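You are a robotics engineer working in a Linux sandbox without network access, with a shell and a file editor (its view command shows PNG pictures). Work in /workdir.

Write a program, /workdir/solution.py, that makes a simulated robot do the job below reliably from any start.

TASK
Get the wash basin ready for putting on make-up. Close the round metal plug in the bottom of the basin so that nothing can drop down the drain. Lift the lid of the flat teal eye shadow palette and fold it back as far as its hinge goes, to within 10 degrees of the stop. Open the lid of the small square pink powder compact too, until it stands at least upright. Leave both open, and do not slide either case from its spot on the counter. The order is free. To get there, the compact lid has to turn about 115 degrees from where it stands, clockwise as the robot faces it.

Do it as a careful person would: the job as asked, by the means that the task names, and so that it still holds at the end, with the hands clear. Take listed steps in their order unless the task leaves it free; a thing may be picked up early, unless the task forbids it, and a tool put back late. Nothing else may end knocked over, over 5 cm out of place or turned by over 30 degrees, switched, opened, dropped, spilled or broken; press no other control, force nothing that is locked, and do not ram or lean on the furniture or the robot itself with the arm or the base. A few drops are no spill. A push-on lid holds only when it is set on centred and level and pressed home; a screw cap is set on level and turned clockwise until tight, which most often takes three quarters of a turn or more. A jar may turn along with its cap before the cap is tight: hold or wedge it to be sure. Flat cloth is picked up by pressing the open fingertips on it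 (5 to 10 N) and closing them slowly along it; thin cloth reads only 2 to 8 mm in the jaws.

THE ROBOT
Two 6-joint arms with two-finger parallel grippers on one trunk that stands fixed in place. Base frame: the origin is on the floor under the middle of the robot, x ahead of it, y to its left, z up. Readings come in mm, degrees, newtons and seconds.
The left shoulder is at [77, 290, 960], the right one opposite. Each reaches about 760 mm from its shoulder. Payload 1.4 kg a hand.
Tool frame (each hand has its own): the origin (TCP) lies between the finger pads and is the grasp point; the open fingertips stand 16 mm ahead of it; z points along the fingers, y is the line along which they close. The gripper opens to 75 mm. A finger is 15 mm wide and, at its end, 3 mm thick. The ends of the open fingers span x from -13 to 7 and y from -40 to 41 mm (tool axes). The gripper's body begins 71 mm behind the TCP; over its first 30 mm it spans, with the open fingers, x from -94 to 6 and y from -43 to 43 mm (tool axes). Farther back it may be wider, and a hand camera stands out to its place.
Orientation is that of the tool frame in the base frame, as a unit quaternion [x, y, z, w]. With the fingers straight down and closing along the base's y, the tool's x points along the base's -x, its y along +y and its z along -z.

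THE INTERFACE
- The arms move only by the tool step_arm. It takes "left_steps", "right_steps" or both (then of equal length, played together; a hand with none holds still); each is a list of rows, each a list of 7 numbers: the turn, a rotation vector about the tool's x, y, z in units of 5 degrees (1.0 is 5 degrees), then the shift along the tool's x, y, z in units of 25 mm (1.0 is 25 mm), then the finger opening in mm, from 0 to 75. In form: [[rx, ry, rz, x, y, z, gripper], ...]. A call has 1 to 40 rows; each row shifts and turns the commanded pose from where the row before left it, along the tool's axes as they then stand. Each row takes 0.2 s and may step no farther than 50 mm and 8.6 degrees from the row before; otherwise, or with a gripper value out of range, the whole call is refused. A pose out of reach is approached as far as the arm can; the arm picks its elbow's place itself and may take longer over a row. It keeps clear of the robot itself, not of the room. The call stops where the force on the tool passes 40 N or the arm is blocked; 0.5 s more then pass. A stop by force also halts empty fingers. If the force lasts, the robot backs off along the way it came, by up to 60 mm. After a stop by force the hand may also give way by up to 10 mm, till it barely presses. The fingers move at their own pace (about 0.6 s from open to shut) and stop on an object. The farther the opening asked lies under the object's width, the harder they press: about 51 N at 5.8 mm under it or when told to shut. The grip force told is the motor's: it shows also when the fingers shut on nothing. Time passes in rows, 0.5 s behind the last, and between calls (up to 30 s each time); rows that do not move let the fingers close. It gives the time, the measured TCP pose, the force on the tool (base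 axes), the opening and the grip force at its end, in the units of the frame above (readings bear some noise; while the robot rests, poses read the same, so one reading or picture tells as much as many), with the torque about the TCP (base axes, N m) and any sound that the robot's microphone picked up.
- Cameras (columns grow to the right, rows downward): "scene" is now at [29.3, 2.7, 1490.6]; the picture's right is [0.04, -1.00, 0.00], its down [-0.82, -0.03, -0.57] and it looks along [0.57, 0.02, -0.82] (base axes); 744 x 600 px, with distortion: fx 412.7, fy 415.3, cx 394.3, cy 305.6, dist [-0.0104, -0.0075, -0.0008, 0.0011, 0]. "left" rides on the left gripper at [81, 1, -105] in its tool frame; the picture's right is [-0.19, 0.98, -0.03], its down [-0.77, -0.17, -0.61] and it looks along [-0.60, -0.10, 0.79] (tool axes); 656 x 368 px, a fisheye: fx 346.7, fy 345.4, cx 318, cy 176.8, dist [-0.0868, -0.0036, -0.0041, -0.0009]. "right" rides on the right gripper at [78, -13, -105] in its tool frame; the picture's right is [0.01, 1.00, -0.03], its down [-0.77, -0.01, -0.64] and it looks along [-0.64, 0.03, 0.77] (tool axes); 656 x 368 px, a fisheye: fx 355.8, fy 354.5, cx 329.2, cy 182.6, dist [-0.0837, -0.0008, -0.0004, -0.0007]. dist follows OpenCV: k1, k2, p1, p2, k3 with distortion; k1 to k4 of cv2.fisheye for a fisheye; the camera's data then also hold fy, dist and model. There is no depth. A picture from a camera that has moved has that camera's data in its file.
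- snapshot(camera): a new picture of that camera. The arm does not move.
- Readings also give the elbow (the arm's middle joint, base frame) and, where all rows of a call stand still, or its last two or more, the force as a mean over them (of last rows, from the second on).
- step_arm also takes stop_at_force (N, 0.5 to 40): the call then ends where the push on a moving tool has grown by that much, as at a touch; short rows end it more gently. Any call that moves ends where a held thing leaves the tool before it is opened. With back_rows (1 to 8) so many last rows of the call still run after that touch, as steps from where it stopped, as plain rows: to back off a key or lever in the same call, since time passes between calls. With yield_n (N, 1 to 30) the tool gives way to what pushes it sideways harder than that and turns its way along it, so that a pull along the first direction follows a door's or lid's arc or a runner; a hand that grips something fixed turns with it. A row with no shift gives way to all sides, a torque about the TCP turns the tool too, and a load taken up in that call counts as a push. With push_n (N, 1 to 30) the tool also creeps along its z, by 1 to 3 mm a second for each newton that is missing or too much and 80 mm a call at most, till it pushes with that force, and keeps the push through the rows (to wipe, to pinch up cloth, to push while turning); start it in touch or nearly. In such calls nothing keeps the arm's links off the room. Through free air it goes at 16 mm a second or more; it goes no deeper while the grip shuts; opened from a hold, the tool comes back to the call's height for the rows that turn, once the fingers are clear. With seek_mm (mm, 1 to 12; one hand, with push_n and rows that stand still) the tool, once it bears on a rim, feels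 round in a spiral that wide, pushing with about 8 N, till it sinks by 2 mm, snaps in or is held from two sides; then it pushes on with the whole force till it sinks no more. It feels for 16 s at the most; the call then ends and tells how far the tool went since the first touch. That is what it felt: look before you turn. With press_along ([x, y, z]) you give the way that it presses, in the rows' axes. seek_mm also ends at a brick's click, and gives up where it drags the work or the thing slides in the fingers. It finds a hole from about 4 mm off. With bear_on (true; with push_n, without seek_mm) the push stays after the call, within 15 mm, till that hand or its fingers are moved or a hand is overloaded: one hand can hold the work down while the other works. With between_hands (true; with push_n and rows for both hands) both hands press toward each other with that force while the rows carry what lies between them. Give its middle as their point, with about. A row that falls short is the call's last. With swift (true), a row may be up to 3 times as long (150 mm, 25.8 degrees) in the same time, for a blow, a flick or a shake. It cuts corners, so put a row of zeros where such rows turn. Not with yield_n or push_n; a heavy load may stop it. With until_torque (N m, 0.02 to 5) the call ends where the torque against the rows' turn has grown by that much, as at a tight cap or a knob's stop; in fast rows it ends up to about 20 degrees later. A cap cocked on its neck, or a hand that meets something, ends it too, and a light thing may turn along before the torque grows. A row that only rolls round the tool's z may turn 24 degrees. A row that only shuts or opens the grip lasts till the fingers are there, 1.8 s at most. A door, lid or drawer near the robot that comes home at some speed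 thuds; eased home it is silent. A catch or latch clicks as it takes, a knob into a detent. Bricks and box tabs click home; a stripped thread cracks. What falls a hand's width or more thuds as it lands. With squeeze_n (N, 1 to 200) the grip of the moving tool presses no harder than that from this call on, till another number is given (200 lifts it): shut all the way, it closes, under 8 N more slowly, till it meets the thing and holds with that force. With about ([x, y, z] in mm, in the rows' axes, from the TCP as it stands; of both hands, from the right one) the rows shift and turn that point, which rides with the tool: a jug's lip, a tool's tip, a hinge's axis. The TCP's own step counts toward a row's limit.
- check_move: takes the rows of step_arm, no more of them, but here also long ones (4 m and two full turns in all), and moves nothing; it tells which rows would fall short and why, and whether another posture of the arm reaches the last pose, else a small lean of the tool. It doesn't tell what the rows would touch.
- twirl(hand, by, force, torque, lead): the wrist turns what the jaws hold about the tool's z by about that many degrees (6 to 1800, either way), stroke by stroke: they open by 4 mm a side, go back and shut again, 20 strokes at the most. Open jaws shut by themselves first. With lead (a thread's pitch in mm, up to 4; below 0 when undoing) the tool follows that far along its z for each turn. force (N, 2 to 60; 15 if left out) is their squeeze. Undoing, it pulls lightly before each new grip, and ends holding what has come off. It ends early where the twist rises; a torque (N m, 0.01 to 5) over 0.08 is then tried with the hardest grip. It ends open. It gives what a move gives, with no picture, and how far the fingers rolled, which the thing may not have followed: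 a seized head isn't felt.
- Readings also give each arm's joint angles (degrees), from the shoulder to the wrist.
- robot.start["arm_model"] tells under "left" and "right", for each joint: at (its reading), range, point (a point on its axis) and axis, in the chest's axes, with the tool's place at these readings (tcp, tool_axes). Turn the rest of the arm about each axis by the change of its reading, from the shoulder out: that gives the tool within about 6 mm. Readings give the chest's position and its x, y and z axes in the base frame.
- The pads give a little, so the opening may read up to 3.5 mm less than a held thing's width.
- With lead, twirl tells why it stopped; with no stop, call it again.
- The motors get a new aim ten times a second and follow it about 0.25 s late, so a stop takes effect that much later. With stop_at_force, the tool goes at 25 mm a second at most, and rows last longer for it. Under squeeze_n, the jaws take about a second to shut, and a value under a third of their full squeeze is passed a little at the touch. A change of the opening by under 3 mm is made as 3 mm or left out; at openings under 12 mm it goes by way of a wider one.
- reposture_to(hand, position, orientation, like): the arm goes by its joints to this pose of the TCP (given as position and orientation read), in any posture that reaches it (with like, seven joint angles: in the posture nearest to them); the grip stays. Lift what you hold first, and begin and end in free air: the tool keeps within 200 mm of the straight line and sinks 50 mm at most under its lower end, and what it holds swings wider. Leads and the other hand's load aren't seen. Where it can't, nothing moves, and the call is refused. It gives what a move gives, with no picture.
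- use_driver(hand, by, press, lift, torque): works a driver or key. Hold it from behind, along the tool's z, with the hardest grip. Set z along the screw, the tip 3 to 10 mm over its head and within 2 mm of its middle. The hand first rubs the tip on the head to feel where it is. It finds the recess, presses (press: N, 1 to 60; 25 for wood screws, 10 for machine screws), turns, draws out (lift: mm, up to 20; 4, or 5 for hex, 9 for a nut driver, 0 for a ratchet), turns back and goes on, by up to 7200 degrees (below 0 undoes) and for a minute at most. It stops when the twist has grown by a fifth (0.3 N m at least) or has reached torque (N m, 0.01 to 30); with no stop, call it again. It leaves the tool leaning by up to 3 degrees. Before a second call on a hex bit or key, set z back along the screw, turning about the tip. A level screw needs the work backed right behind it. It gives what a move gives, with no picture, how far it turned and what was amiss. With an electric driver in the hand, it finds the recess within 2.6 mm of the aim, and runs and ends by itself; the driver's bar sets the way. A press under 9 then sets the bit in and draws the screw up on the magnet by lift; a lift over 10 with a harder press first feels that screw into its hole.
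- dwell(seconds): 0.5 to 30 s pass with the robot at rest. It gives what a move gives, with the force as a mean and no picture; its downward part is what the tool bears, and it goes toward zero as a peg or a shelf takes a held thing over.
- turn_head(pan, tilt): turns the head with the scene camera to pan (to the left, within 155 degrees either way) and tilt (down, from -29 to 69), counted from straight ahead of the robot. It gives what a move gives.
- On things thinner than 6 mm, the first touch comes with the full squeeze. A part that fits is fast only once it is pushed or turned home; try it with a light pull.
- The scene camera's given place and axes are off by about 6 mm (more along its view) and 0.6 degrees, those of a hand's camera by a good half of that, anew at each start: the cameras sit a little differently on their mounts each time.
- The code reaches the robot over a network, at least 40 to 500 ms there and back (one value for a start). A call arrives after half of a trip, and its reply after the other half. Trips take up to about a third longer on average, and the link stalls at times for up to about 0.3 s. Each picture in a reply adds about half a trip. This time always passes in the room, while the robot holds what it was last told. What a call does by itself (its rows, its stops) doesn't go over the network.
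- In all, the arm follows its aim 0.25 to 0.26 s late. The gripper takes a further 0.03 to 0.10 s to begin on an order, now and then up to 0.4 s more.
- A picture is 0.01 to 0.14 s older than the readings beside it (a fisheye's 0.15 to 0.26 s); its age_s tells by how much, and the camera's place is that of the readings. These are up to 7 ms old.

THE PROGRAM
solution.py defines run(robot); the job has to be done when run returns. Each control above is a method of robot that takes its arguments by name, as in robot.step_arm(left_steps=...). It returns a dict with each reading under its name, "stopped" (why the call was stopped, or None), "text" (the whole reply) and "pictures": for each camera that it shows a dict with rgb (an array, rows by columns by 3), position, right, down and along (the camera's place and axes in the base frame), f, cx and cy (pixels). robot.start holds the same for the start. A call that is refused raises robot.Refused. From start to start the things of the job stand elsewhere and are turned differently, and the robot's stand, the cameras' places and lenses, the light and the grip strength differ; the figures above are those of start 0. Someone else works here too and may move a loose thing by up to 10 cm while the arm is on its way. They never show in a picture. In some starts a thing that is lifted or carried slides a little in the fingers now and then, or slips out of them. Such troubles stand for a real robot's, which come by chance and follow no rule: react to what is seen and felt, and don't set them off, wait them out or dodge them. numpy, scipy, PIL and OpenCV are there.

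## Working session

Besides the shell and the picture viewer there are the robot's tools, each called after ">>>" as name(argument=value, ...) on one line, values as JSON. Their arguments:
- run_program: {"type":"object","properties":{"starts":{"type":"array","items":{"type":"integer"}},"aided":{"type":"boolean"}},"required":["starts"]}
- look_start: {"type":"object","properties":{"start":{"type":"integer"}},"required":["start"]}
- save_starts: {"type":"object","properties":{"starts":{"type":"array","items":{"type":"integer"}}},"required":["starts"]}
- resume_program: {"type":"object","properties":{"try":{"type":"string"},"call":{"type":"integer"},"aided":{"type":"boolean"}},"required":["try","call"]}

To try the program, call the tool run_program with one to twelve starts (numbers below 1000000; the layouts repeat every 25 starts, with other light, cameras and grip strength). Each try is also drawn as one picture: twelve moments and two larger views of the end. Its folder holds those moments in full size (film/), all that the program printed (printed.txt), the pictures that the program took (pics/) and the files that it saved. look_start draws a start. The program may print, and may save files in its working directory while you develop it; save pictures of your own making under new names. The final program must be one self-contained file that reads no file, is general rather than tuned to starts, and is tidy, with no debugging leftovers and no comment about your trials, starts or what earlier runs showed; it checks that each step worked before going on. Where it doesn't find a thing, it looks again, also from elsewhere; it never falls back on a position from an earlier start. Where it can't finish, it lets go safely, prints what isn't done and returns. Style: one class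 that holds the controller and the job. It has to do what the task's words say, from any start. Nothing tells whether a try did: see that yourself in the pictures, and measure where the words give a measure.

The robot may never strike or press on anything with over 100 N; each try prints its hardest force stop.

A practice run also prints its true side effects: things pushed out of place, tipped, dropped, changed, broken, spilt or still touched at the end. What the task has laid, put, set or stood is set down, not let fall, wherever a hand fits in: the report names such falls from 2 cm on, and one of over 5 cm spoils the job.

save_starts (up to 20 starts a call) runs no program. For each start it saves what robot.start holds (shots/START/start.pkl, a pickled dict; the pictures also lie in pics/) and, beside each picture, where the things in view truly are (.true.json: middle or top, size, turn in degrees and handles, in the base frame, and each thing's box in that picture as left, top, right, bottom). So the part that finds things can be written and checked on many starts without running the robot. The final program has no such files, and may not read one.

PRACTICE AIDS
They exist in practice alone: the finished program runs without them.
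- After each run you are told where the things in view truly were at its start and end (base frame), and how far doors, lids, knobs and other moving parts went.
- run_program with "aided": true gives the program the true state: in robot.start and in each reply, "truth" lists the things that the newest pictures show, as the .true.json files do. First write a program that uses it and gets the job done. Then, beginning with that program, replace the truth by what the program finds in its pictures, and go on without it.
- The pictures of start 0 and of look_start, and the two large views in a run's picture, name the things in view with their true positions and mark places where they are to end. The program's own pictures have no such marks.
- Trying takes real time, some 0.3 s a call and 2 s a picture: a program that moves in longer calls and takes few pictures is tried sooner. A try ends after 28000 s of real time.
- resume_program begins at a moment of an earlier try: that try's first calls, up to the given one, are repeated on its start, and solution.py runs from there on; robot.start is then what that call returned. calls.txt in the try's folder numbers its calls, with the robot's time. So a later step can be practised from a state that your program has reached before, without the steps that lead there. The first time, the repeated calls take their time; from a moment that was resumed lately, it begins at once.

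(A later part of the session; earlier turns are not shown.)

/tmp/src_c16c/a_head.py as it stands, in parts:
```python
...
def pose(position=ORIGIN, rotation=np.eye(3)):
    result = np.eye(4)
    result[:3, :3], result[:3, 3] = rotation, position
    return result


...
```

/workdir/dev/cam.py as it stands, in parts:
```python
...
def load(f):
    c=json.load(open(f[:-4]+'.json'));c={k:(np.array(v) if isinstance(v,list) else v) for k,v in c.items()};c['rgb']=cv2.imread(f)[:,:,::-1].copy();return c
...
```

```bash
cd /workdir; cat src/d_job.py src/f_plug.py src/g_run.py
```

```text
    # ---- finding things

    def spot(self, kind):
        """Finds a shut case with the head's camera, turning the head and the arms aside if need be."""
        for attempt, pan in enumerate((None, 15, 45, -15)):
            if pan is not None:
                self.state.update(self.robot.turn_head(pan=pan, tilt=52))
            if attempt > 1:
                self.follow({hand: self.sweep(hand, PARKED - [0, 0, 8 * attempt, 0, 0, 0]) for hand in HANDS})
            view = self.look("scene")
            case = spot_case(view, kind, USUAL_COUNTER_HEIGHT)
            if case is not None:
                return changed(case, tab=tab_evidence(view, case))
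        raise RuntimeError(f"the {kind} is nowhere to be seen")

    def spot_again(self, case):
        """Finds the shut palette after it has turned by less than a right angle."""
        found = self.spot(case.kind)
        return changed(found, frame=found.frame @ turn(Z, 180 * (found.frame[:3, 1] @ case.frame[:3, 1] < 0)))

    def survey(self):
        """Sets the room's frame: over the plug on the counter's level, x toward the taps."""
        self.calibrate()
        palette, compact = (self.spot(kind).frame[:3, 3] for kind in CASE_SIZE)
        view = self.first_view = self.seen
        plug, clearness = spot_plug(view, (palette + compact) / 2 - PLUG_DEPTH * Z, 230)
        if clearness < 0.025:
            raise RuntimeError("the plug is nowhere to be seen")
        heading = edge_heading(view, plug + PLUG_DEPTH * Z)
        turns = [spin(2, heading + quarter * np.pi / 2) for quarter in range(4)]
        self.room = pose(plug + PLUG_DEPTH * Z, max(turns, key=lambda r: r[:, 1] @ (palette - compact)))
        self.bottle_front = max(20, apply(inverse(self.room), compact)[0] + 55)

    def calibrate(self):
        """Raises the hands and finds how their cameras sit, from the fingertips against changing backgrounds."""
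        views = {hand: [] for hand in HANDS}
        for swing in (60, 45, 30, 15, 0):
            self.follow({hand: self.sweep(hand, PARKED + [0, 0, 0, swing, 0, 0]) for hand in HANDS})
            for hand in HANDS:
                views[hand].append(self.look(hand))
        for hand, (*others, view) in views.items():
            light = np.percentile([each.rgb.max(-1) for each in (*others, view)], 75, axis=0)
            self.mount[hand] = fit_mount(view, light, inverse(self.tool(hand)) @ view.camera)

    def track(self, name, case, spread, least=0.18, any_lid=False):
        """The case as a new picture shows it; the columns of spread are the changes that are to be expected."""
        view = self.look(name)
        rough = match_case(view, case, spread, any_lid) if case.lid or any_lid or spread.max() > 5 else case
        fit = fit_case(view, rough, np.clip(spread, -5, 5), (5, 3, 3) if rough.lid else (12, 6, 4, 3))
        if fit.support < 0.7 and rough is case:
            other = fit_case(view, match_case(view, case, 2 * spread), spread, (8, 4, 3))
            fit = other if other.miss < fit.miss - 0.15 else fit
        if fit.support < least:
            raise RuntimeError(f"the {name} camera has lost the {case.kind}")
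        return fit

    @staticmethod
    def nearer_hand(case):
        return min(HANDS, key=lambda hand: np.linalg.norm(case.frame[:3, 3] - shoulder(hand)))

    def inspect(self, kind):
        """Finds a case and, from close by, the side that bears its tab."""
        case = self.spot(kind)
        centre = apply(case.frame, LID_TOP * Z)
        hand = self.nearer_hand(case)
        postures, tab = self.viewpoints(hand, centre), case.tab
        for _ in range(4):
            if not postures:
                break
            self.travel(hand, postures[0])
            close = self.track(hand, case, FAR, least=0.5)
            tab = tab + tab_evidence(self.seen, close)
            if np.diff(np.sort(tab))[-1] > 0.12:
                break
            eyes = [apply(chain(hand, q)[0], EYE) for q in postures]
            postures = [q for q, eye in zip(postures, eyes) if np.linalg.norm(eye - eyes[0]) > 50]
        self.travel(hand, PARKED)
        if np.linalg.norm(self.spot(kind).frame[:3, 3] - case.frame[:3, 3]) > 5:
            raise RuntimeError(f"the {kind} has been moved")
        return changed(case, frame=case.frame @ turn(Z, 90 * np.argmax(tab)))

    def off_wall(self, case):
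        """The case shifted by as little as its lid needs to fold back beside the wall."""
        lid = apply(lid_swing(case, STOP), rounded_box(*CASE_SIZE[case.kind], HINGE_HEIGHT, LID_TOP) * case.scale)
        excess = max(0, apply(inverse(self.room) @ case.frame, lid)[:, 1].max() - SIDE_WALL)
        return changed(case, frame=pose(-excess * self.room[:3, 1]) @ case.frame)

    def from_above(self, case):
        """The case where the head's camera sees it on the counter, with the arms out of the way."""
        for hand in HANDS:
            self.travel(hand, PARKED)
        return self.track("scene", case, ON_COUNTER, least=0.15, any_lid=True)


    # ---- the plug

    def pointing(self, point):
        """The hand and the turn of its tool that suit pressing down on a point best."""
        best = (-np.inf, None, None)
        for lean, hand, azimuth, roll in product(range(15, 61, 5), HANDS, range(-90, 91, 15), range(-180, 180, 10)):
            rotation = spin(2, np.radians(azimuth)) @ spin(1, np.radians(180 - lean)) @ spin(2, np.radians(roll))
            score = -0.4 * lean - 0.6 * np.degrees(np.arccos(rotation[2] @ unit(EYE - TIP)))
            if score + 95 > best[0]:
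                shifts = (ORIGIN, 40 * Z, 20 * Z - 70 * rotation[:, 2])
                postures = [joints_for(hand, pose(point - rotation @ TIP + shift, rotation)) for shift in shifts]
                slack = min(self.slack(q) for q in postures)
                if slack > 3:
                    gap = min(self.clearance(hand, q) for q in postures)
                    score += 1.5 * min(slack, 35) + min(gap, 40) + 2 * min(0, gap - 30)
                    best = max(best, (score, hand, rotation), key=lambda item: item[0])
        if best[1] is None:
            raise RuntimeError("the plug is out of reach")
        return best[1:]

    def press_down(self, hand, target, force):
        """Lowers the fingertips over a pose until they touch, presses and lifts them. Returns the level they got to."""
        self.settle(hand, pose(40 * Z) @ target, tries=3)
        for height in range(24, -41, -8):
            self.settle(hand, pose(height * Z) @ target, tries=1, mm=4)
            if apply(self.tool(hand), TIP)[2] > apply(target, TIP)[2] + height + 11:
                break
        self.move(hand, *[self.loaded(hand, self.tool(hand), -force * Z)] * 2, mm=5)
        level = apply(self.tool(hand), TIP)[2]
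        self.move(hand, self.tool(hand), pose(45 * Z) @ self.tool(hand), mm=12)
        return level

    def close_plug(self):
        """Presses on the plug with shut fingertips until the head's camera sees that it has gone all the way down."""
        centre = self.room[:3, 3] - PLUG_DEPTH * Z
        (hand, rotation), cap, drops = self.pointing(centre), centre + PLUG_TRAVEL * Z, [0]
        self.opening[hand] = 0.0
        for force in (7, 12, 18, 26):
            for height, back in ((50, 90), (20, 70)):
                self.travel(hand, self.posture(hand, pose(centre + height * Z, rotation) @ pose(-back * Z - TIP)))
                plug = fit_plug(self.look(hand), centre)
                if plug.clearness < 0.7:
                    raise RuntimeError(f"the {hand} camera doesn't make out the plug")
                # Until the bowl has been touched, the flange's size helps to tell how far off it is.
                eye = self.seen.camera[:3, 3]
                centre = eye + (plug.centre - eye) / plug.scale ** (0.4 * (len(drops) == 1))
            centre[2] = self.press_down(hand, pose(centre, rotation) @ pose(-TIP), force)
            self.move(hand, self.aside(hand, self.aim[hand] @ pose(-80 * Z)))
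            self.travel(hand, PARKED)
            drops.append(cap_drop(self.first_view, self.look("scene"), cap))
            if drops[-1] > PLUG_TRAVEL - 1.2 or PLUG_TRAVEL / 2 < drops[-1] < drops[-2] + 0.7:
                return
        raise RuntimeError("the plug doesn't stay down")

    # ---- turning the palette

    def pushing_rotations(self, case, step):
        """Turns of the tool, in the base frame, with the fingers slanting down toward a case."""
        angles = list(product(range(-30, 31, step), range(120, 161, 4), range(-90, 91, 15)))
        toward = axes(Z, case.frame[:3, 3] - shoulder(self.nearer_hand(case)))
        return toward @ Rotation.from_euler("ZYZ", angles, degrees=True).as_matrix()

    def turning_plan(self, case, spot, degrees, ease):
        """The cost and the first of up to three pushes that turn the palette by an angle and keep it on its spot."""
        def stray(before, frame):
            left = apply(inverse(self.room) @ frame, corners)[:, 1]
            out, way = np.linalg.norm(frame[:2, 3] - [spot[:2], before[:2, 3]], axis=1)
            crowding = max(0, left.max() - SIDE_WALL) + 2 * max(0, BOWL_SIDE + 30 - left.mean())
            return 0.2 * way + max(0, out - 18) ** 2 / 8 + crowding

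        def risk(push):  # instead of turning, the palette may slide along with the fingers and into the bowl
            slid = apply(inverse(self.room) @ case.frame, apply(push.motion, push.point) - push.point)
            return 4 * max(0, BOWL_SIDE + 22 - slid[1])

        corners = np.r_[CASE_SIZE[case.kind], 0] * case.scale / 2 * list(product((-1, 1), (-1, 1), [0]))
        away = unit((spot - shoulder(self.nearer_hand(case)))[:2])
        angles = [angle for angle in np.linspace(0, degrees, 7) if abs(angle) >= 10]
        pushes, plans = [push for angle in angles for push in rim_pushes(case, angle)], []
        for push, point in product(pushes, self.slipped):
            push.cost += 30 * (np.linalg.norm(push.point - point) < 8)
        for plan in (plan for count in (1, 2, 3) for plan in product(pushes, repeat=count)):
            if abs(sum(push.degrees for push in plan) - degrees) < 0.1:
                frames = list(accumulate([case.frame] + [push.motion for push in plan], np.matmul))
                offset = frames[-1][:2, 3] - spot[:2]
                cost = risk(plan[0]) + sum(map(stray, frames, frames[1:])) + sum(push.cost for push in plan)
                plans.append((cost + 0.4 * np.linalg.norm(offset) + max(0, offset @ away), plan, frames))
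        best = (np.inf, None)
        for cost, plan, frames in sorted(plans, key=lambda item: item[0]):
            for push, *ends in zip(plan, frames, frames[1:]):
                for frame in ends:
                    if cost < min(best[0], 120):
                        place, side = apply(frame, push.point)[:2], frame[:2, :3] @ push.outward
                        cost += 0.4 * max(0, 15 - ease(*(place / 8).round() * 8, *(side * 2.5).round()))
            if cost < min(best[0], 120):
                best = cost, plan[0]
        return best

    def shove(self, case, angles):
        """Makes the first push toward the easiest of these turns. Returns the palette and the turn's sense."""
        @cache
        def ease(x, y, *side):
            poke = SimpleNamespace(point=LID_TOP * Z, outward=unit([*side, 0]), pivot=ORIGIN, degrees=0)
            grips = side_pushes(poke, self.pushing_rotations(case, 30))
            return self.best_grip(pose([x, y, spot[2]]), grips, [hand]).score

        hand, spot = self.nearer_hand(case), self.homes.get(case.kind, case).frame[:3, 3]
        plans = [self.turning_plan(case, spot, angle, ease) for angle in angles]
        _, push = min(plans, key=lambda plan: plan[0], default=(0, None))
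        if push is None:
            return case, 0
        grips = side_pushes(push, case.frame[:3, :3].T @ self.pushing_rotations(case, 15))
        grip = self.best_grip(case.frame, grips, [hand])
        frame = self.approach(case, grip).frame
        for tool in (grip.frame, *grip.later):
            self.settle(hand, frame @ tool, tries=2, within=3, mm=4)
        self.move(hand, *[pose(height * Z) @ self.tool(hand) for height in (0, 45)], mm=8)
        self.withdraw(hand)
        self.travel(hand, PARKED)
        turned = self.spot_again(case)
        if twist(inverse(case.frame) @ turned.frame)[2] / push.degrees < 0.3:
            self.slipped.append(push.point)
        return turned, np.sign(push.degrees)

    def swivel(self, case):
        """Turns the palette on its spot until the jaws can get across it. Returns it as it then lies."""
        def score(frame):
            return self.best_grip(frame, grips, [self.nearer_hand(case)]).score

        grips, spot, senses = self.lifting_grips(case), self.homes.get(case.kind, case).frame[:3, 3], (1, -1)
        for count in range(11):
            if not any(senses) or score(case.frame) > -8 - 1.5 * count:
                break
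            home = pose(spot, case.frame[:3, :3])
            goals = [max((score(home @ turn(Z, sense * angle)) - angle, sense * (angle + 4))
                         for angle in range(10, 91, 5)) for sense in senses]
            case, *senses = self.shove(case, [angle for worth, angle in goals if worth > -100])
        return case

    def swivel_back(self, kind):
        """Turns a palette that has stayed shut back to the way it lay."""
        case = self.inspect(kind)
        for _ in range(10):
            angle = twist(inverse(case.frame) @ self.homes[kind].frame)[2]
            if abs(angle) < 10:
                return
            case, sense = self.shove(case, [angle])
            if not sense:
                break
        raise RuntimeError("the fingers don't get it round")

    # ---- the job

    def pick_up(self, kind):
        """Lifts a shut case. Returns the grip for setting it down again and its spot as that arm reads it."""
        case = self.inspect(kind)
        grips = self.lifting_grips(case)
        if kind == "palette" and self.best_grip(case.frame, grips, [self.nearer_hand(case)]).score < -22:
            corners = self.corner_grips(case)
            if self.tries_left and self.best_grip(case.frame, corners, [self.nearer_hand(case)]).score > -40:
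                grips = corners
            else:
                case = self.swivel(case)
        home = self.off_wall(self.homes.get(kind, case)).frame
        lifting, setting = max(([self.best_grip(case.frame, grips, [hand]),
                                 self.best_grip(home, self.setting_grips(case), [hand])] for hand in HANDS),
                               key=lambda pair: pair[0].score + pair[1].score)
        if setting.score == -np.inf:
            raise RuntimeError("no hand could set it down open")
        spot = self.take(case, lifting)
        self.lift(lifting.hand)
        return setting, spot @ inverse(case.frame) @ home

    def straighten(self, case, grip, error):
        """Lifts the open case by its lid and sets it on its spot anew."""
        self.take(case, grip)
        spot = self.carried(grip.hand).frame @ nudge(0.8 * np.r_[error[:3, 3], twist(error)])
        self.lift(grip.hand, 20 + STOP - case.lid)
        self.review(grip.hand, swing=30)
        self.set_down(grip.hand, spot, case.lid + TIPPED / 2)

    def spread(self, hand, stroke):
        """Parts and shuts the fingers; the lower tip presses down in place while the upper one makes the stroke."""
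        start = self.aim[hand]
        for share in np.linspace(0, 1, 7):
            self.opening[hand] = share * np.linalg.norm(stroke)
            self.move(hand, self.loaded(hand, pose(share / 2 * stroke) @ start, -2 * Z), mm=5)
        self.opening[hand] = 0.0
        self.move(hand, *[pose(stroke / 2) @ start] * 3, mm=8)

    def fold_back(self, case):
        """Turns the half-open lid farther back, with the fingers between it and the base."""
        grip = self.best_grip(case.frame, self.folding_grips(case))
        case, hand = self.approach(case, grip), grip.hand
        if grip.stroke is None:
            for tool in grip.later:
                self.settle(hand, case.frame @ tool, tries=2, within=2, mm=4)
        else:
            self.spread(hand, case.frame[:3, :3] @ grip.stroke)
        self.exits[hand] = unit(EYE - TIP) + 0.7 * lid_swing(case, STOP / 2)[:3, 1] @ grip.frame[:3, :3]
        self.withdraw(hand)
        self.grip(hand, 50)
        self.lids[case.kind] = self.track(hand, with_lid(case, STOP - 2), 1.5 * NEAR, least=0, any_lid=True).lid

    def open_case(self, kind):
        for attempt in range(6):
            if self.lids.get(kind, 0) < NEARLY_SHUT:
                setting, spot = self.pick_up(kind)
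                self.open_in_hands(setting)
                self.set_down(setting.hand, spot, setting.lid)
            home = self.off_wall(self.homes[kind])
            case = self.from_above(changed(home, lid=self.lids[kind]))
            error, self.lids[kind] = inverse(case.frame) @ home.frame, case.lid
            astray = max(np.linalg.norm(error[:2, 3]), abs(twist(error)[2]))
            if case.lid < NEARLY_SHUT:
                continue
            grip = self.best_grip(case.frame, [face_grip(case, *place, case.lid) for place in self.lid_places(case)])
            if astray > 14 + attempt and grip.score > -60:
                self.straighten(case, grip, error)
            elif astray > 22:
                raise RuntimeError("it stands off its spot")
            elif case.lid < OPEN_ENOUGH[kind]:
                self.fold_back(case)
            else:
                return
        raise RuntimeError("it doesn't stay wide open on its spot")

    def lay_down(self, hand):
        """Lays a case that can't be opened on its spot, else in the bowl, in whatever way the hand can."""
        held = self.held[hand]
        home = self.homes[held.kind].frame
        bowl = [apply(self.room, [-22, y, 15 - bowl_depth([-22, y])]) for y in (0, -70, -110, -140)]
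        places = [home] + [pose(point, home[:3, :3]) for point in bowl]
        tilts, yaws = (0, 180, 60, -60, 120, -120), sorted(range(-180, 180, 15), key=abs)
        for dip, place, tilt, yaw, lean in product((0, 45, -45), places, tilts, yaws, (0, 15, -15)):
            frame = place @ turn(Z, yaw) @ turn(Y, dip) @ turn(X, tilt + lean)
            frame[2, 3] += place[2, 3] + 10 - case_spheres(changed(held, frame=frame))[:, 2].min()
            postures = [joints_for(hand, pose(height * Z) @ frame @ inverse(held.frame)) for height in (0, 50)]
            if all(self.slack(q) > 6 and self.clearance(hand, q) > 15 for q in postures):
                return self.set_down(hand, frame, held.lid)
        raise RuntimeError(f"there is no place to lay the {held.kind} down")

    def clear_hands(self):
        """Lets go and parks the arms. Of two hands that hold a case, the one on the lid lays it down."""
        order = {hand: 1 + (held.grip.part != "base") for hand, held in self.held.items()}
        for hand in sorted(HANDS, key=lambda side: order.get(side, 0)):
            if list(self.held) == [hand]:
                self.lay_down(hand)
            self.release(hand)
            self.travel(hand, PARKED)

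    def give_up(self, reason):
        """Ends the present step without further tries."""
        self.tries_left = 0
        raise ValueError(reason)

    def attempt(self, name, step, *arguments):
        """Tries a step up to three times and leaves the hands clear. Tells whether it is done."""
        self.tries_left = 3
        while self.tries_left:
            self.tries_left -= 1
            try:
                try:
                    step(*arguments)
                finally:
                    self.clear_hands()
                return True
            except Exception as trouble:
                print(f"{'Trying again' if self.tries_left else 'Not done'}: {name}, as {trouble}.")
        return False

    def work(self):
        if self.attempt("finding the plug and the cases, and so the whole job", self.survey):
            self.attempt("closing the plug", self.close_plug)
            for kind in ("compact", "palette"):
                self.attempt(f"opening the {kind}", self.open_case, kind)
            if "palette" in self.homes and self.lids.get("palette", 0) < NEARLY_SHUT:
                self.attempt("putting the shut palette straight", self.swivel_back, "palette")


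def run(robot):
    Basin(robot).work()
```

```bash
cd /workdir; cat src/e_case.py
```

```text
    # ---- gripping a case

    @staticmethod
    def lifting_grips(case):
        if case.kind == "compact":
            choices = [(0, 0, X), (0, 0, Y)]
        else:
            end = CASE_SIZE[case.kind][0] * case.scale / 2 - 10
            choices = product([side * x for x in (30, 42, end) for side in (-1, 1)], (-8, -4, 0, 4, 8), [Y])
        grips = []
        for (x, roll, across), lean, side, deepest in product(choices, range(-60, 61, 4), (1, -1), (12, 9)):
            depth = deepest + abs(lean) / 20 - 1.1 * abs(roll)
            if depth > 5:
                grip = edge_grip(case, x, lean, side, depth, roll=roll, across=across)
                grips.append(changed(grip, cost=grip.cost + 0.5 * abs(roll) + 14 - depth))
        return grips

    def corner_grips(self, case):
        """Pinches on a corner that hangs over the bowl. Their ways end where the lower finger is still sure of room."""
        corners, grips = np.array(list(product((-1, 1), (-1, 1), [0]))), []
        for choice in product(corners, (9, 13, 17, 21, 25), range(-60, 61, 10), (4, 8, 12, 16), (1, -1)):
            grip = corner_grip(case, *choice)
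            tip = apply(inverse(self.room) @ case.frame, grip.under)
            inside = 200 * (1 - np.linalg.norm((tip[:2] - BOWL_MIDDLE) / BOWL_RIM))
            if inside > 0:
                grip.way.append(pose(np.clip(16 - inside, 0, choice[1] - 6) * grip.normal) @ grip.frame)
                grips.append(changed(grip, cost=grip.cost + 2 * max(0, 15 - inside)))
        return grips

    @staticmethod
    def lid_places(case):
        end = CASE_SIZE[case.kind][0] * case.scale / 2 - 12
        places = (0,) if case.kind == "compact" else (0, -end / 2, end / 2, -end, end)
        return product(places, range(-70, 71, 5), (1, -1))

    def setting_grips(self, case):
        """Pinches on the lid's faces for setting the case down, each with the lid at some angle to the counter."""
        upright = 6 if case.kind == "compact" else 25
        stances = {130: 28, STOP + TIPPED: 0, 103: upright, 88: 30, 75: 32, 62: 35, 53: 38, 45: 45}  # angle: cost
        grips = [face_grip(case, *place, stance) for place in self.lid_places(case) for stance in stances]
        return [changed(grip, cost=grip.cost + stances[grip.lid],
                        later=[standing(changed(case, lid=grip.lid), grip.lid, max(0, STOP - grip.lid)) @ grip.frame])
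                for grip in grips]

    def folding_grips(self, case):
        places = [place for place in self.lid_places(case) if abs(place[0]) < 35]
        pushes = product(places, (6, 12, 18, 26, 34)) if case.kind == "palette" else ()
        spreads = product(places, (33, 38, 44, 50, 56, 63, 70))
        return [lid_spread(case, *way) for way in spreads] + [lid_push(case, *way) for way in pushes]

    @staticmethod
    def passing_grips(held, up):
        """Pinches on the lid (up = 1) or on the base of a held case that keep clear of the holder's fingers."""
        def pinch(x, lean, side):
            grip = edge_grip(held, x, lean, side, depth, up, roll)
            return changed(grip, cost=grip.cost + 3 * max(0, 9 - finger_gap(grip.frame, inverse(held.frame))))

        if up < 0:
            places, depth, roll = (-18, 18, -21, 21), 8 * held.scale, 0.7
        else:
            places, depth, roll = ((-22, 22, -34, 34), 6.5, 2) if held.kind == "palette" else ((0,), 7, -2)
        return [min((pinch(x, lean, side) for x in places), key=lambda grip: grip.cost)
                for lean, side in product((-34, -17, 17, 34), (1, -1))]

    def best_grip(self, frame, grips, hands=HANDS):
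        """The hand and the grip that suit a case in this pose best; without any, the score is minus infinity."""
        best = SimpleNamespace(score=-np.inf)
        for grip, hand in product(sorted(grips, key=lambda grip: grip.cost), hands):
            postures = [joints_for(hand, frame @ tool) for tool in (grip.frame, *grip.later[-1:])]
            slack = min(self.slack(q) for q in postures)
            score = min(slack, 25) - 2 * max(0, 14 - slack) - grip.cost
            if slack > 3 and score > best.score:
                gap = min(self.clearance(hand, q) for q in (*postures, joints_for(hand, frame @ grip.way[0])))
                score -= max(0, 35 - gap) + 5 * max(0, 19 - gap)
                in_reach = (self.slack(joints_for(hand, frame @ tool)) > 2 for tool in grip.way)
                if gap > 0 and score > best.score and all(in_reach):
                    best = changed(grip, hand=hand, score=score)
        return best

    def approach(self, case, grip, any_lid=False):
        """Follows a grip's way in, steering by the hand's camera. Returns the case as last seen."""
        def placed(tool):
            swing = case.lid * (case.lid > NEARLY_SHUT) - grip.lid if grip.part in ("lid", "faces") else 0
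            return case.frame @ lid_swing(case, swing) @ tool

        def missing(tool):
            return apply(inverse(placed(tool)) @ self.tool(hand), TIP) - TIP

        if grip.score == -np.inf:
            raise RuntimeError(f"the {case.kind} is out of the fingers' reach")
        hand, planned, tight = grip.hand, case, grip.span * case.scale > TIGHT
        self.opening[hand] = 75.0
        start = inverse(case.frame) @ self.aside(hand, case.frame @ stand_off(case, grip))
        self.travel(hand, self.posture(hand, case.frame @ start))
        case = self.track(hand, case, FAR, least=0.25 if case.lid else 0.4, any_lid=any_lid)
        self.held = {holder: with_lid(held, case.lid) for holder, held in self.held.items()}
        if self.held and abs(case.lid - grip.lid) > 20:
            raise RuntimeError("the lid doesn't stand as expected")
        self.homes.setdefault(case.kind, planned)
        if tight:
            self.open_wide(hand)
        self.opening[hand] = grip.opening
        outward = grip.normal @ grip.frame[:3, :3]
        self.exits[hand] = outward + unit(EYE - TIP)
        for share in (0.2, 0.65) if grip.rise > 10 else (0, 0.3, 0.65):
            self.settle(hand, placed((1 - share) * start + share * grip.way[0]), tries=2, within=4, mm=15)
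            case = self.track(hand, case, NEAR)
        self.untouched = self.seen, case
        resting, way, index, again = case, [*grip.way, grip.way[-1]], 0, False
        for _ in range(len(way) + 13):
            target = placed(way[index])
            along = unit(np.cross(target[:3, 1], target[:3, :3] @ outward))
            target[:3, 3] += along * np.clip((apply(self.tool(hand), TIP) - apply(target, TIP)) @ along, -1, 1)
            self.settle(hand, target, tries=3, mm=4)
            case = self.track(hand, case, NEAR, least=0 if index else 0.18)
            if tight and not self.held and np.hypot(*twist(inverse(resting.frame) @ case.frame)[:2]) > 8:
                self.give_up(f"the {case.kind} is too wide for the jaws and tips under them")
            if tight and index >= len(way) - 2 and missing(way[index]) @ outward > 2.5:
                self.press_on(hand, case.frame[:3, :3] @ grip.normal * (-6 if self.held else -8))
                case = self.track(hand, case, NEAR, least=0)
            miss = missing(way[index])
            caught = grip.span > 0 and miss @ outward > 5.5 and not (tight and 2 < index < len(way) - 2)
            if caught and again:
                index, again = 0, False
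            else:
                again = caught or (not again and index == 0 and np.linalg.norm(miss * [1, 2, 1]) > 6)
                index += not again
            if index >= len(way) - (np.linalg.norm(miss) < 3):
                return case
        if tight and self.by_corner():  # more pushing would work the case out of the holder's pinch
            self.give_up(f"the {case.kind} is too wide for the jaws")
        raise RuntimeError(f"the {hand} fingers don't get round the {case.kind}")

    def seize_corner(self, case, grip):
        """Slides on as far as the bowl lets, pinches, and rises until the case lies flat between the jaws."""
        self.settle(grip.hand, case.frame @ grip.frame, tries=1, mm=2, stop_at_force=18)
        self.grip(grip.hand, 0, squeeze_n=20)
        held, _ = clamped(changed(case, frame=inverse(self.tool(grip.hand)) @ case.frame, grip=grip), 0)
        self.move(grip.hand, pose(30 * Z) @ self.aim[grip.hand], mm=5)
        return changed(case, frame=self.tool(grip.hand) @ held.frame)

    def take(self, case, grip, any_lid=False):
        """Pinches the case. Returns where it stood before it was touched, as this arm reads it."""
        case, hand = self.approach(case, grip, any_lid), grip.hand
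        if grip.part == "corner":
            case = self.seize_corner(case, grip)
        expected, measured = grip.span * case.scale, bool(self.held) and not self.by_corner()
        width = self.grip(hand, max(0, expected - 9), squeeze_n=20) + 0.4
        short, on_fingers = width < expected - 6, measured and width > expected + 2.5
        if (short or on_fingers) and grip.part != "corner":
            self.grip(hand, grip.opening)
            self.settle(hand, self.tool(hand) @ pose((-6 if short else 4) * unit(self.exits[hand])), tries=2, mm=4)
            width = self.grip(hand, max(0, expected - 9), squeeze_n=20) + 0.4
        if abs(width - expected) > 2.5 + 0.04 * expected * (not measured):
            raise RuntimeError(f"the {hand} hand has missed the {case.kind}")
        if not measured and grip.part in ("lid", "base"):
            case = rescaled(self.seen, case, width / grip.span)
        width = self.grip(hand, 0, squeeze_n=200)
        if width < expected / 2:
            raise RuntimeError(f"the {hand} fingers have slipped off the {case.kind}")
        self.held[hand] = changed(case, frame=inverse(self.tool(hand)) @ case.frame, grip=grip, width=width)
        self.review(hand)
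        return rescaled(*self.untouched, case.scale).frame

    def review(self, hand, swing=3):
        """Looks how the case lies in the hand. Only a hand on the lid's faces sees how far it is open."""
        held = self.held[hand]
        if held.grip.part == "corner":  # the camera sees only the case's edge
            return held
        if held.grip.part == "faces":
            self.held[hand], spread = clamped(held, swing)
            case = self.track(hand, self.carried(hand), spread, least=0)
        else:
            case = changed(self.track(hand, self.carried(hand), NEAR, least=0), lid=held.lid)
        if case.support > 0.3:
            self.held[hand] = changed(case, frame=inverse(self.tool(hand)) @ case.frame)
        return self.held[hand]

    def by_corner(self):
        return any(held.grip.part == "corner" for held in self.held.values())

    def carried(self, hand):
        return changed(self.held[hand], frame=self.tool(hand) @ self.held[hand].frame)

    def release(self, hand):
        """Lets go of what the hand holds, if anything, and draws the fingers away from the work."""
        self.grip(hand, self.held.pop(hand).grip.opening if hand in self.held else 75)
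        self.withdraw(hand)

    def withdraw(self, hand):
        if hand in self.exits:
            away = self.aside(hand, self.aim[hand] @ pose(70 * unit(self.exits.pop(hand))))
            self.move(hand, *[chain(hand, self.posture(hand, tool))[0] for tool in self.line(hand, away, mm=10)])

    def lift(self, hand, height=40):
        start, aim = self.tool(hand), self.aim[hand]
        self.move(hand, pose(50 * Z) @ aim, mm=5)
        if self.tool(hand)[2, 3] < start[2, 3] + 12:
            self.move(hand, aim)
            self.release(hand)
            raise RuntimeError("the case doesn't come off the counter")
        self.move(hand, self.aside(hand, pose((height - 30) * Z) @ self.aim[hand] @ pose(-20 * Z)), mm=10)

    def set_down(self, hand, spot, stance):
        """Stands the case on a spot, front edge first and its lid at this angle to the counter, and lets go."""
        def over(height, droop=0):
            return pose(height * Z) @ spot @ standing(held, stance, droop) @ inverse(held.frame)

        held = self.held[hand]
        above = over(42, max(0, held.lid - stance)) @ pose(30 * unit(EYE - TIP))
        self.travel(hand, self.posture(hand, self.aside(hand, above)))
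        held = self.review(hand, swing=12 + (STOP - held.lid) / 3)
        pivot, droop = apply(held.frame, hinge(held)), max(0, held.lid - stance)
        self.settle(hand, over(14, droop), pivot)
        for angle in np.arange(droop, 10, -12):
            self.settle(hand, over(2, angle), pivot, tries=1, mm=3)
        for check in (held.grip.part == "faces", False):
            for height in (-3, -9, -15):
                self.settle(hand, over(height), pivot, tries=1, mm=2)
                if apply(self.tool(hand), pivot)[2] > apply(over(height), pivot)[2] + 3.5:
                    break
            error = self.misplacement(held, stance) if check else np.zeros(6)
            if np.linalg.norm(error) < 8:
                break
            spot = spot @ nudge(0.9 * error)
            self.settle(hand, over(8), pivot, tries=2, mm=3)
        self.lids[held.kind] = min(stance, held.lid, STOP)
        self.release(hand)

    def misplacement(self, held, stance):
        """The shift and turn that would bring a case, still held but down, to its spot, if the head can see it."""
        home = self.off_wall(self.homes[held.kind])
        frame = home.frame @ lid_swing(home, max(0, stance - held.lid))
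        case = self.track("scene", changed(home, frame=frame, lid=min(stance, held.lid)), ON_COUNTER, least=0)
        error = inverse(case.frame) @ frame
        return np.r_[error[:3, 3], twist(error)] * [1, 1, 0, 0, 0, 1] * (case.support > 0.4)

    # ---- working with both hands

    def meeting(self, holder, held, grips, swing):
        """The other hand's best grip on a held case, with the posture in which the holder offers it."""
        hand = OTHER[holder]
        now = np.r_[self.joints(holder), self.joints(hand)]

        def stations(grip):
            hold, half = inverse(held.frame), lid_swing(held, swing / 2)
            away = pose(35 * grip.normal) @ grip.frame @ pose(35 * unit(EYE - TIP))
            return [(hold, grip.frame), (inverse(half) @ hold, half @ grip.frame),
                    (hold, stand_off(held, grip)), (inverse(half) @ hold, half @ away)]

        def merit(frame, index, floor):
            score = -grips[index].cost - from_box(frame[:3, 3], [320, -150, 980], [450, 150, 1200])
            score -= 60 * (held.lid > 30) * max(0, -0.1 - (frame @ turn(X, -swing / 2))[2, 2])
            postures, ease = [], 30
            for side, tool in zip((holder, hand) * 4, np.concatenate(tools[index])):
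                q = joints_for(side, frame @ tool)
                ease = min(ease, self.slack(q), 82 - abs(q[4] - 90), 165 - q[2])
                postures.append((side, q))
                if score + 1.5 * ease < floor:
                    return -np.inf
            score += 1.5 * ease - 0.02 * np.abs(np.r_[postures[0][1], postures[1][1]] - now).sum()
            if score > floor:
                gap = min(sphere_gap(self.spheres(*a), self.spheres(*b)) for a, b in zip(postures[::2], postures[1::2]))
                score += min(0, gap - 25) + min(0, *(self.clearance(*item) - 50 for item in postures))
            return score

        tools, found = [stations(grip) for grip in grips], [(-100, pose(), 0)] * 4
        for rotation in Rotation.random(2500, self.chance).as_matrix():
            frame = pose(self.chance.uniform([330, -120, 990], [440, 120, 1180]), rotation)
            found += [(merit(frame, index, found[3][0]), frame, index) for index in range(len(grips))]
            found = sorted(found, key=lambda item: -item[0])[:4]
        for size, rank in product(np.linspace(1, 0.2, 150), range(4)):
            score, frame, index = found[rank]
            frame = nudge(size * self.chance.normal(size=6) * np.repeat([20, 10], 3), frame[:3, 3]) @ frame
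            found[rank] = max(found[rank], (merit(frame, index, score), frame, index), key=lambda item: item[0])
        score, frame, index = max(found, key=lambda item: item[0])
        return changed(grips[index], hand=hand, score=score, offer=joints_for(holder, frame @ inverse(held.frame)))

    def base_grips(self, held, setting):
        """Pinches on the base, the dearer the worse the other hand can reach the lid's faces later on."""
        grips, faces = self.passing_grips(held, -1), [face_grip(held, *setting.place, AJAR)]
        for grip in grips:
            ajar = changed(held, frame=inverse(grip.frame), lid=AJAR)
            grip.cost += max(0, 20 - self.meeting(OTHER[setting.hand], ajar, faces, STOP - AJAR).score)
        return grips

    def join(self, holder, grips, swing=0, any_lid=False):
        """The free hand takes one of these grips on the case that the holder has."""
        grip = self.meeting(holder, self.held[holder], grips, swing)
        if grip.score + grip.cost < -15:
            raise RuntimeError("the hands find no place to meet")
        self.travel(grip.hand, PARKED)
        self.travel(holder, grip.offer)
        self.review(holder)
        self.take(self.carried(holder), grip, any_lid)

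    def unfold(self, upper, angle):
        """Turns the lid, which the upper hand holds, and the base apart until they stand at this angle."""
        paths, half = {}, (angle - self.held[upper].lid) / 2
        for hand, held in self.held.items():
            swings = np.linspace(0, half if hand == upper else -half, 20)
            paths[hand] = [self.aim[hand] @ held.frame @ lid_swing(held, swing) @ inverse(held.frame)
                           for swing in swings]
        if self.follow(paths):
            raise RuntimeError("the hands were stopped while turning the lid")
        self.held = {hand: with_lid(held, angle) for hand, held in self.held.items()}

    def next_hold(self, setting, unsure):
        """Gives the base to the lower hand, and turns the lid farther with a new grip of the upper one."""
        upper, lower = setting.hand, OTHER[setting.hand]
        if lower not in self.held:
            self.release(lower)
            held = self.review(upper)
            self.join(upper, self.base_grips(held, setting), any_lid=unsure and held.grip.part != "corner")
        self.release(upper)
        held = self.review(lower)
        if held.lid < 35:
            self.join(lower, self.passing_grips(held, 1), AJAR - held.lid, unsure)
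            self.unfold(upper, AJAR)
            for squeeze in (6, 200):  # seats the base anew, so that no strain is left to shut the lid
                self.grip(lower, 0, squeeze_n=squeeze)
        else:
            self.join(lower, [face_grip(held, *setting.place, held.lid)], STOP - held.lid, unsure)
            self.unfold(upper, STOP - 2)

    def open_in_hands(self, setting):
        """Opens the lifted case between the hands, until the one that is to set it down carries it by the lid."""
        upper, troubles = setting.hand, 0
        for _ in range(14):
            try:
                self.next_hold(setting, unsure=troubles > 0)
                troubles = 0
            except RuntimeError as trouble:
                troubles += 1
                if troubles > 5 or not self.held:
                    raise
                print(f"Trying again, as {trouble}.")
            if upper in self.held and self.held[upper].grip.part == "faces":
                self.release(OTHER[upper])
                return self.travel(OTHER[upper], PARKED)
        raise RuntimeError("the hands don't get the lid open")
```

```bash
cd /workdir; cat dev/w5.py; ls runs/112_start302 runs/112_start302/pics | head -40; cat runs/112_start302/printed.txt; cat runs/112_start300/printed.txt; cat runs/112_start302/pics/002_left.json; cat src/dbg.py dev/j6.py
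```

```text
exec(open('/workdir/dev/vw.py').read())
ims=[];tags=[]
for d in sum((dirs(a) for a in sys.argv[1:]),[]):
    V=[SimpleNamespace(**v) for v in pickle.load(open(d+'/views.pkl','rb'))[:10]]
    for h in HANDS:
        W=[v for v in V if v.name==h];view=W[-1]
        light=np.float32(np.percentile([w.rgb.max(-1) for w in W],75,axis=0));mount=inverse(view.tools[h])@view.camera
        tips=np.array([[5.5,-39.6,16],[5.5,39.6,16]]);g=project(view,apply(inverse(mount),tips))
        seen=np.array([fingertip_pixel(light,x) for x in g]);m=fit_mount(view,light,mount)
        print(d[-7:],h[0],(seen-g).ravel(),(m-mount)[:3,3],twist(m@inverse(mount)),view.widths[h])
        for a,b in zip(g,seen):
            im,M=crop(cv2.cvtColor(np.uint8(light),cv2.COLOR_GRAY2BGR),a,128,128,2.5);dots(im,a,(0,255,0),M);dots(im,b,(0,0,255),M);ims.append(im);tags.append(d.split('start')[-1]+h[0])
sheet(ims,12,tags)
runs/112_start302:
calls.txt
film
film.png
pics
printed.txt
solution.py

runs/112_start302/pics:
000_left.json
000_left.png
000_right.json
000_right.png
000_scene.json
000_scene.png
002_left.json
002_left.png
003_right.json
003_right.png
005_left.json
005_left.png
006_right.json
006_right.png
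009_left.json
009_left.png
010_right.json
010_right.png
012_left.json
012_left.png
013_right.json
013_right.png
015_left.json
015_left.png
016_right.json
016_right.png
017_scene.json
017_scene.png
018_scene.json
018_scene.png
023_left.json
Trying again: opening the compact, as the right fingers don't get round the compact.
Trying again: opening the compact, as the right fingers don't get round the compact.
Not done: opening the compact, as the right fingers don't get round the compact.
Trying again, as the right hand has missed the palette.
Trying again, as the right hand has missed the palette.
Trying again, as the right hand has missed the palette.
Trying again, as the right hand has missed the palette.
Trying again, as the right hand has missed the palette.
Trying again: opening the palette, as the right hand has missed the palette.
Trying again, as the right hand has missed the palette.
Trying again, as the right hand has missed the palette.
Trying again, as the right hand has missed the palette.
Trying again, as the right hand has missed the palette.
Trying again, as the right hand has missed the palette.
Trying again: opening the palette, as the right hand has missed the palette.
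Trying again, as the right hand has missed the palette.
Trying again, as the right hand has missed the palette.
Trying again, as the right hand has missed the palette.
Trying again, as the right hand has missed the palette.
Trying again, as the right hand has missed the palette.
Not done: opening the palette, as the right hand has missed the palette.
Trying again, as the left hand has missed the palette.
Trying again, as the left hand has missed the palette.
Trying again, as the right fingers don't get round the palette.
Trying again, as the right fingers don't get round the palette.
Trying again, as the right hand has missed the palette.
Trying again: opening the palette, as the right hand has missed the palette.
Trying again, as the lid doesn't stand as expected.
Trying again, as the right hand has missed the palette.
Trying again, as the right hand has missed the palette.
Trying again, as the right hand has missed the palette.
Trying again, as the right hand has missed the palette.
Trying again: opening the palette, as the right hand has missed the palette.
Not done: opening the palette, as the palette is nowhere to be seen.
Trying again: putting the shut palette straight, as the palette is nowhere to be seen.
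Trying again: putting the shut palette straight, as the palette is nowhere to be seen.
Not done: putting the shut palette straight, as the palette is nowhere to be seen.
{"position": [132.1, 269.0, 1163.0], "right": [0.5252, 0.8109, -0.258], "down": [0.1511, 0.2094, 0.9661], "along": [0.8374, -0.5464, -0.0126], "f": 365.1, "cx": 322.3, "cy": 195.0, "fy": 363.8, "dist": [-0.1184, -0.0014, -0.0005, -0.001], "model": "fisheye", "age_s": 0.24}
import pickle,time,traceback
np.set_printoptions(precision=1,suppress=True,linewidth=200)
_print=print
def print(*a,file=None):
    _print(*a,file=Dev.F) if not Dev.F.closed else _print(*a)
class Spy:
    def __init__(s,r): s.r=r;s.start=r.start;s.Refused=r.Refused;s.n=0;s.truth={};s.first={};s.note(r.start)
    def note(s,res):
        for t in res.get('truth',[]) or []:
            n=t['name']
            if n=='compact lid': n='plid' if np.linalg.norm(np.subtract(t['handles'][0],t['pivot']))>65 else 'clid'
            s.truth[n]=dict(t,n=s.n);s.first.setdefault(n,t)
    def __getattr__(s,k):
        def f(**a):
            res=getattr(s.r,k)(**a);s.n+=1;s.note(res)
            for l in res['text'].split('\n'):
                if k!='snapshot' and l.strip() and not l.startswith(('left_','right_','time_s','chest','head','stops so')) and 'allow a turn' not in l: print(s.n,'TEXT',l[:150])
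            return res
        return f
class Dev(Basin):
    F=open('track.txt','w');LOG=[];VIEWS=[];MARKS={}
    def follow(s,paths,**k):
        r=Basin.follow(s,paths,**k)
        for h in paths: s.LOG.append(dict(n=s.robot.n,t=s.state['time_s'],h=h,aim=s.aim[h],tool=s.tool(h),q=s.joints(h),lag=s.lag(h),g=s.width(h),stop=r))
        return r
    def look(s,name):
        v=Basin.look(s,name)
        s.VIEWS.append(dict(v.__dict__,name=name,rgb=v.rgb.astype(np.uint8),n=s.robot.n,truth=dict(s.robot.truth),tools={h:s.tool(h) for h in HANDS},widths={h:s.width(h) for h in HANDS}))
        return v
    def track(s,h,case,*a,**k):
        try: f=Basin.track(s,h,case,*a,**k)
        finally: s.VIEWS[-1]['guess']=vars(case)
        s.VIEWS[-1]['fit']=vars(f);T=inverse(f.frame)@(s.tool(h) if h in HANDS else case.frame@pose(-TIP));y=T[:3,1]*np.sign(T[np.argmax(np.abs(T[:3,1])),1]);t=s.robot.truth.get(f.kind[0]+'lid',{})
        print(s.robot.n,h[0],f'sup {f.support:.2f} k{f.scale:.3f} L{f.lid:.0f}',apply(T,TIP),'y',np.degrees(y).round().astype(int),h in HANDS and s.width(h),t.get('now'),file=s.F)
        return f
    def take(s,case,grip,*a,**k):
        T=getattr(grip,'frame',np.eye(4));print('TAKE',case.kind,getattr(grip,'hand',0),apply(T,TIP),T[:3,2]*100,'score',np.round(grip.score))
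        return Basin.take(s,case,grip,*a,**k)
    def set_down(s,h,home,stance):
        s.mark('down%d'%s.robot.n,args=(h,home,stance));k=s.held[h].kind
        Basin.set_down(s,h,home,stance);print('DOWN',k,round(stance))
    def where(s,k):
        t=s.robot.truth.get(k[0]+'lid');t0=s.robot.first.get(k[0]+'lid')
        if not t: return ''
        c=[np.add(x['pivot'],np.cross(Z,x['axis'])*CASE_SIZE[k][1]/2) for x in (t0,t)]
        return 'true %.0f off %s yaw %.0f'%(t['now'],(c[1]-c[0]).round(),np.degrees(np.arctan2(np.cross(t0['axis'],t['axis'])[2],np.dot(t0['axis'],t['axis']))))
    def from_above(s,case):
        f=Basin.from_above(s,case);e=inverse(case.frame)@f.frame
        print('SEEN',f.kind,'lid %.0f'%f.lid,(f.frame-case.frame)[:2,3].round(),twist(e)[2].round(),s.where(f.kind));return f
    def misplacement(s,held,stance):
        r=Basin.misplacement(s,held,stance);h=s.homes[held.kind];o=s.off_wall(h);v=s.VIEWS[-1];e=inverse(v['guess']['frame'])@v['fit']['frame']
        print('CHECK',held.kind,'sup %.2f'%v['fit']['support'],(v['fit']['frame']-v['guess']['frame']+o.frame-h.frame)[:2,3].round(),twist(e)[2].round(),'fix' if np.linalg.norm(r)>=8 else '',s.where(held.kind),s.robot.n-s.robot.truth[held.kind[0]+'lid']['n']);return r
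    def turning_plan(s,case,spot,deg,ease):
        h=s.homes.get(case.kind,case).frame;r=Basin.turning_plan(s,case,spot,deg,ease)
        print('AT',(case.frame-h)[:2,3].round(),twist(inverse(h)@case.frame)[2].round(),s.where(case.kind))
        if r[1]: f=case.frame@r[1].motion;print('  PLAN',deg,'cost %.0f'%r[0],r[1].point[:2].round(),'to',(f-h)[:2,3].round(),twist(inverse(h)@f)[2].round())
        return r
    def approach(s,case,grip,*a):
        if hasattr(grip,'stroke'): print('  WAY',apply(grip.frame,TIP),grip.frame[:3,2]*100,grip.stroke,'score %.0f'%grip.score)
        return Basin.approach(s,case,grip,*a)
    def fold_back(s,case):
        s.mark('spread%d'%s.robot.n,args=(case,));print('SPREAD');Basin.fold_back(s,case)
    def open_in_hands(s,setting):
        s.mark('up%d'%s.robot.n,args=(setting,));print('SETTING',setting.place,setting.lid,round(setting.score));return Basin.open_in_hands(s,setting)
    def survey(s):
        Basin.survey(s)
        if 'tip-out tray' in s.robot.truth: e=inverse(s.true_room())@s.room;print('ROOM',e[:3,3],twist(e)[2].round(1))
        s.mark('plug')
    def press_down(s,h,target,force):
        r=Basin.press_down(s,h,target,force);print('PRESS',h,force,'aim',apply(target,TIP),'level %.0f'%r);return r
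    def open_case(s,kind):
        s.mark(kind);return Basin.open_case(s,kind)
    def mark(s,tag,**extra):
        print('MARK',tag,s.robot.n,s.state['time_s'])
        s.MARKS[tag]=(s.state['time_s'],pickle.dumps(dict({k:v for k,v in s.__dict__.items() if k not in('robot','state','seen')},**extra)))
    def true_room(s):
        T=s.robot.truth;o=np.array(T['basin stopper']['centre'],float);v=np.array(T['tip-out tray']['axis'],float);v=unit(v*np.sign(v[1]))
        return pose(o+97*Z,np.column_stack([np.cross(v,Z),v,Z]))
    def tell(s,*names):
        print('     true',*[' '.join(f'{k} {t[k]}' for k in('centre','now','yaw','tilt') if k in t)+' |' for t in(s.robot.truth.get(n,{}) for n in names)])
def run(robot):
    b=Dev(Spy(robot))
    if 'RESUME' in globals(): b.__dict__.update(pickle.loads(RESUME))
    try: job(b)
    except Exception: print(''.join(l for l in traceback.format_exc().splitlines(True)[-9:] if '^^' not in l))
    pickle.dump(dict(log=b.LOG,marks=b.MARKS),open('log.pkl','wb'));pickle.dump(b.VIEWS,open('views.pkl','wb'));b.F.close();print(' '*3000)
_drop=cap_drop
def cap_drop(*a):
    r=_drop(*a);print('DROP',r);return r
def job(b):
    b.work()
```

```bash
cd /workdir; cat dev/vw.py; cat > dev/m1.py <<'E'
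exec(open('/workdir/dev/vw.py').read())
import json
from PIL import Image
def loadv(p):
    shot=json.load(open(p[:-4]+'.json'));rgb=np.asarray(Image.open(p).convert('RGB'),np.float32)
    u,_,v=np.linalg.svd(np.column_stack([shot["right"], shot["down"], shot["along"]]))
    return SimpleNamespace(rgb=rgb,camera=pose(shot['position'],u@v),matrix=np.array([[shot["f"], 0, shot["cx"]], [0, shot["fy"], shot["cy"]], [0, 0, 1]]),dist=np.array(shot['dist'],float),fisheye=shot['model']=='fisheye')
E
head -30 runs/112_start302/calls.txt; ls runs/112_start302/pics | wc -l
```

```text
import glob,pickle,sys
exec(''.join(open(f).read() for f in sorted(glob.glob('/workdir/src/[a-z]_*.py'))))
np.set_printoptions(precision=1,suppress=True,linewidth=200)
def dirs(pat): return sorted(glob.glob('/workdir/runs/'+pat+('' if '_' in pat else '_*')),key=lambda d:(d.split('_start')[0],int(d.split('start')[-1])))
def views(d):
    out=[SimpleNamespace(**v) for v in pickle.load(open(d+'/views.pkl','rb'))]
    for v in out: v.rgb=v.rgb.astype(np.float32);v.tag=d.split('start')[-1]+':'+str(v.n)
    return out
def pix(v,P): return project(v,apply(inverse(v.camera),P))
def bgr(v): return np.ascontiguousarray(v.rgb[...,::-1].astype(np.uint8))
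def crop(im,c,w,h,s=1):
    M=np.array([[s,0,w/2-s*c[0]],[0,s,h/2-s*c[1]]],float);return cv2.warpAffine(im,M,(w,h),flags=cv2.INTER_CUBIC),M
def dots(im,uv,col=(0,0,255),M=None,r=1):
    for p in np.reshape(uv,(-1,2)):
        if M is not None: p=M@np.r_[p,1]
        if np.abs(p).max()<5000: cv2.circle(im,(int(round(p[0])),int(round(p[1]))),r,col,-1)
def sheet(ims,cols,tags=None,out='/workdir/dev/t.png'):
    ims=[i.copy() for i in ims]
    for i,t in zip(ims,tags or []): cv2.putText(i,str(t),(3,14),0,.5,(0,0,255),1)
    while len(ims)%cols: ims.append(ims[0]*0)
    cv2.imwrite(out,np.vstack([np.hstack(ims[i:i+cols]) for i in range(0,len(ims),cols)]))
def true_case(v,kind):
    t=v.truth[kind[0]+'lid'];c=np.array(t['centre'],float);a=unit(np.array(t['axis'])*[1,1,0])
    s=v.truth.get('powder compact' if kind=='compact' else 'eye shadow palette',{}).get('size')
    k=s[0]/CASE_SIZE[kind][0] if s else 1
    return SimpleNamespace(kind=kind,scale=k,lid=0,frame=pose(c-15.4*k*Z,axes(Z,a)))
def show_fit(v,c,w=390,h=300,s=1.5):
    P=outline(v,c)[1];im,M=crop(bgr(v),(P.min(0)+P.max(0))/2,w,h,s);dots(im,P[::2],M=M,r=1);return im
1 2.9 s step_arm
2 2.9 s snapshot
3 3.0 s snapshot
4 4.4 s step_arm
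5 4.5 s snapshot
6 4.6 s snapshot
7 5.8 s step_arm
8 5.8 s snapshot
9 5.9 s snapshot
10 7.3 s step_arm
11 7.4 s snapshot
12 7.5 s snapshot
13 8.7 s step_arm
14 8.8 s snapshot
15 8.9 s snapshot
16 9.2 s snapshot
17 9.7 s snapshot
18 11.3 s step_arm
19 12.3 s step_arm
20 19.1 s step_arm
21 19.2 s snapshot
22 21.6 s step_arm
23 21.6 s snapshot
24 25.4 s step_arm
25 26.8 s step_arm
26 28.1 s step_arm
27 29.9 s step_arm
28 31.7 s step_arm
29 33.5 s step_arm
30 35.4 s step_arm
666
```

>>> save_starts(starts=[300,301,302,303,304,305,306,307,308,309,310,311])

```text
shots/300: start.pkl, pics/000_scene.true.json, pics/000_right.true.json, pics/000_left.true.json
shots/301: start.pkl, pics/000_scene.true.json, pics/000_right.true.json, pics/000_left.true.json
shots/302: start.pkl, pics/000_scene.true.json, pics/000_right.true.json, pics/000_left.true.json
shots/303: start.pkl, pics/000_scene.true.json, pics/000_right.true.json, pics/000_left.true.json
shots/304: start.pkl, pics/000_scene.true.json, pics/000_right.true.json, pics/000_left.true.json
shots/305: start.pkl, pics/000_scene.true.json, pics/000_right.true.json, pics/000_left.true.json
shots/306: start.pkl, pics/000_scene.true.json, pics/000_right.true.json, pics/000_left.true.json
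shots/307: start.pkl, pics/000_scene.true.json, pics/000_right.true.json, pics/000_left.true.json
shots/308: start.pkl, pics/000_scene.true.json, pics/000_right.true.json, pics/000_left.true.json
shots/309: start.pkl, pics/000_scene.true.json, pics/000_right.true.json, pics/000_left.true.json
shots/310: start.pkl, pics/000_scene.true.json, pics/000_right.true.json, pics/000_left.true.json
shots/311: start.pkl, pics/000_scene.true.json, pics/000_right.true.json, pics/000_left.true.json
```

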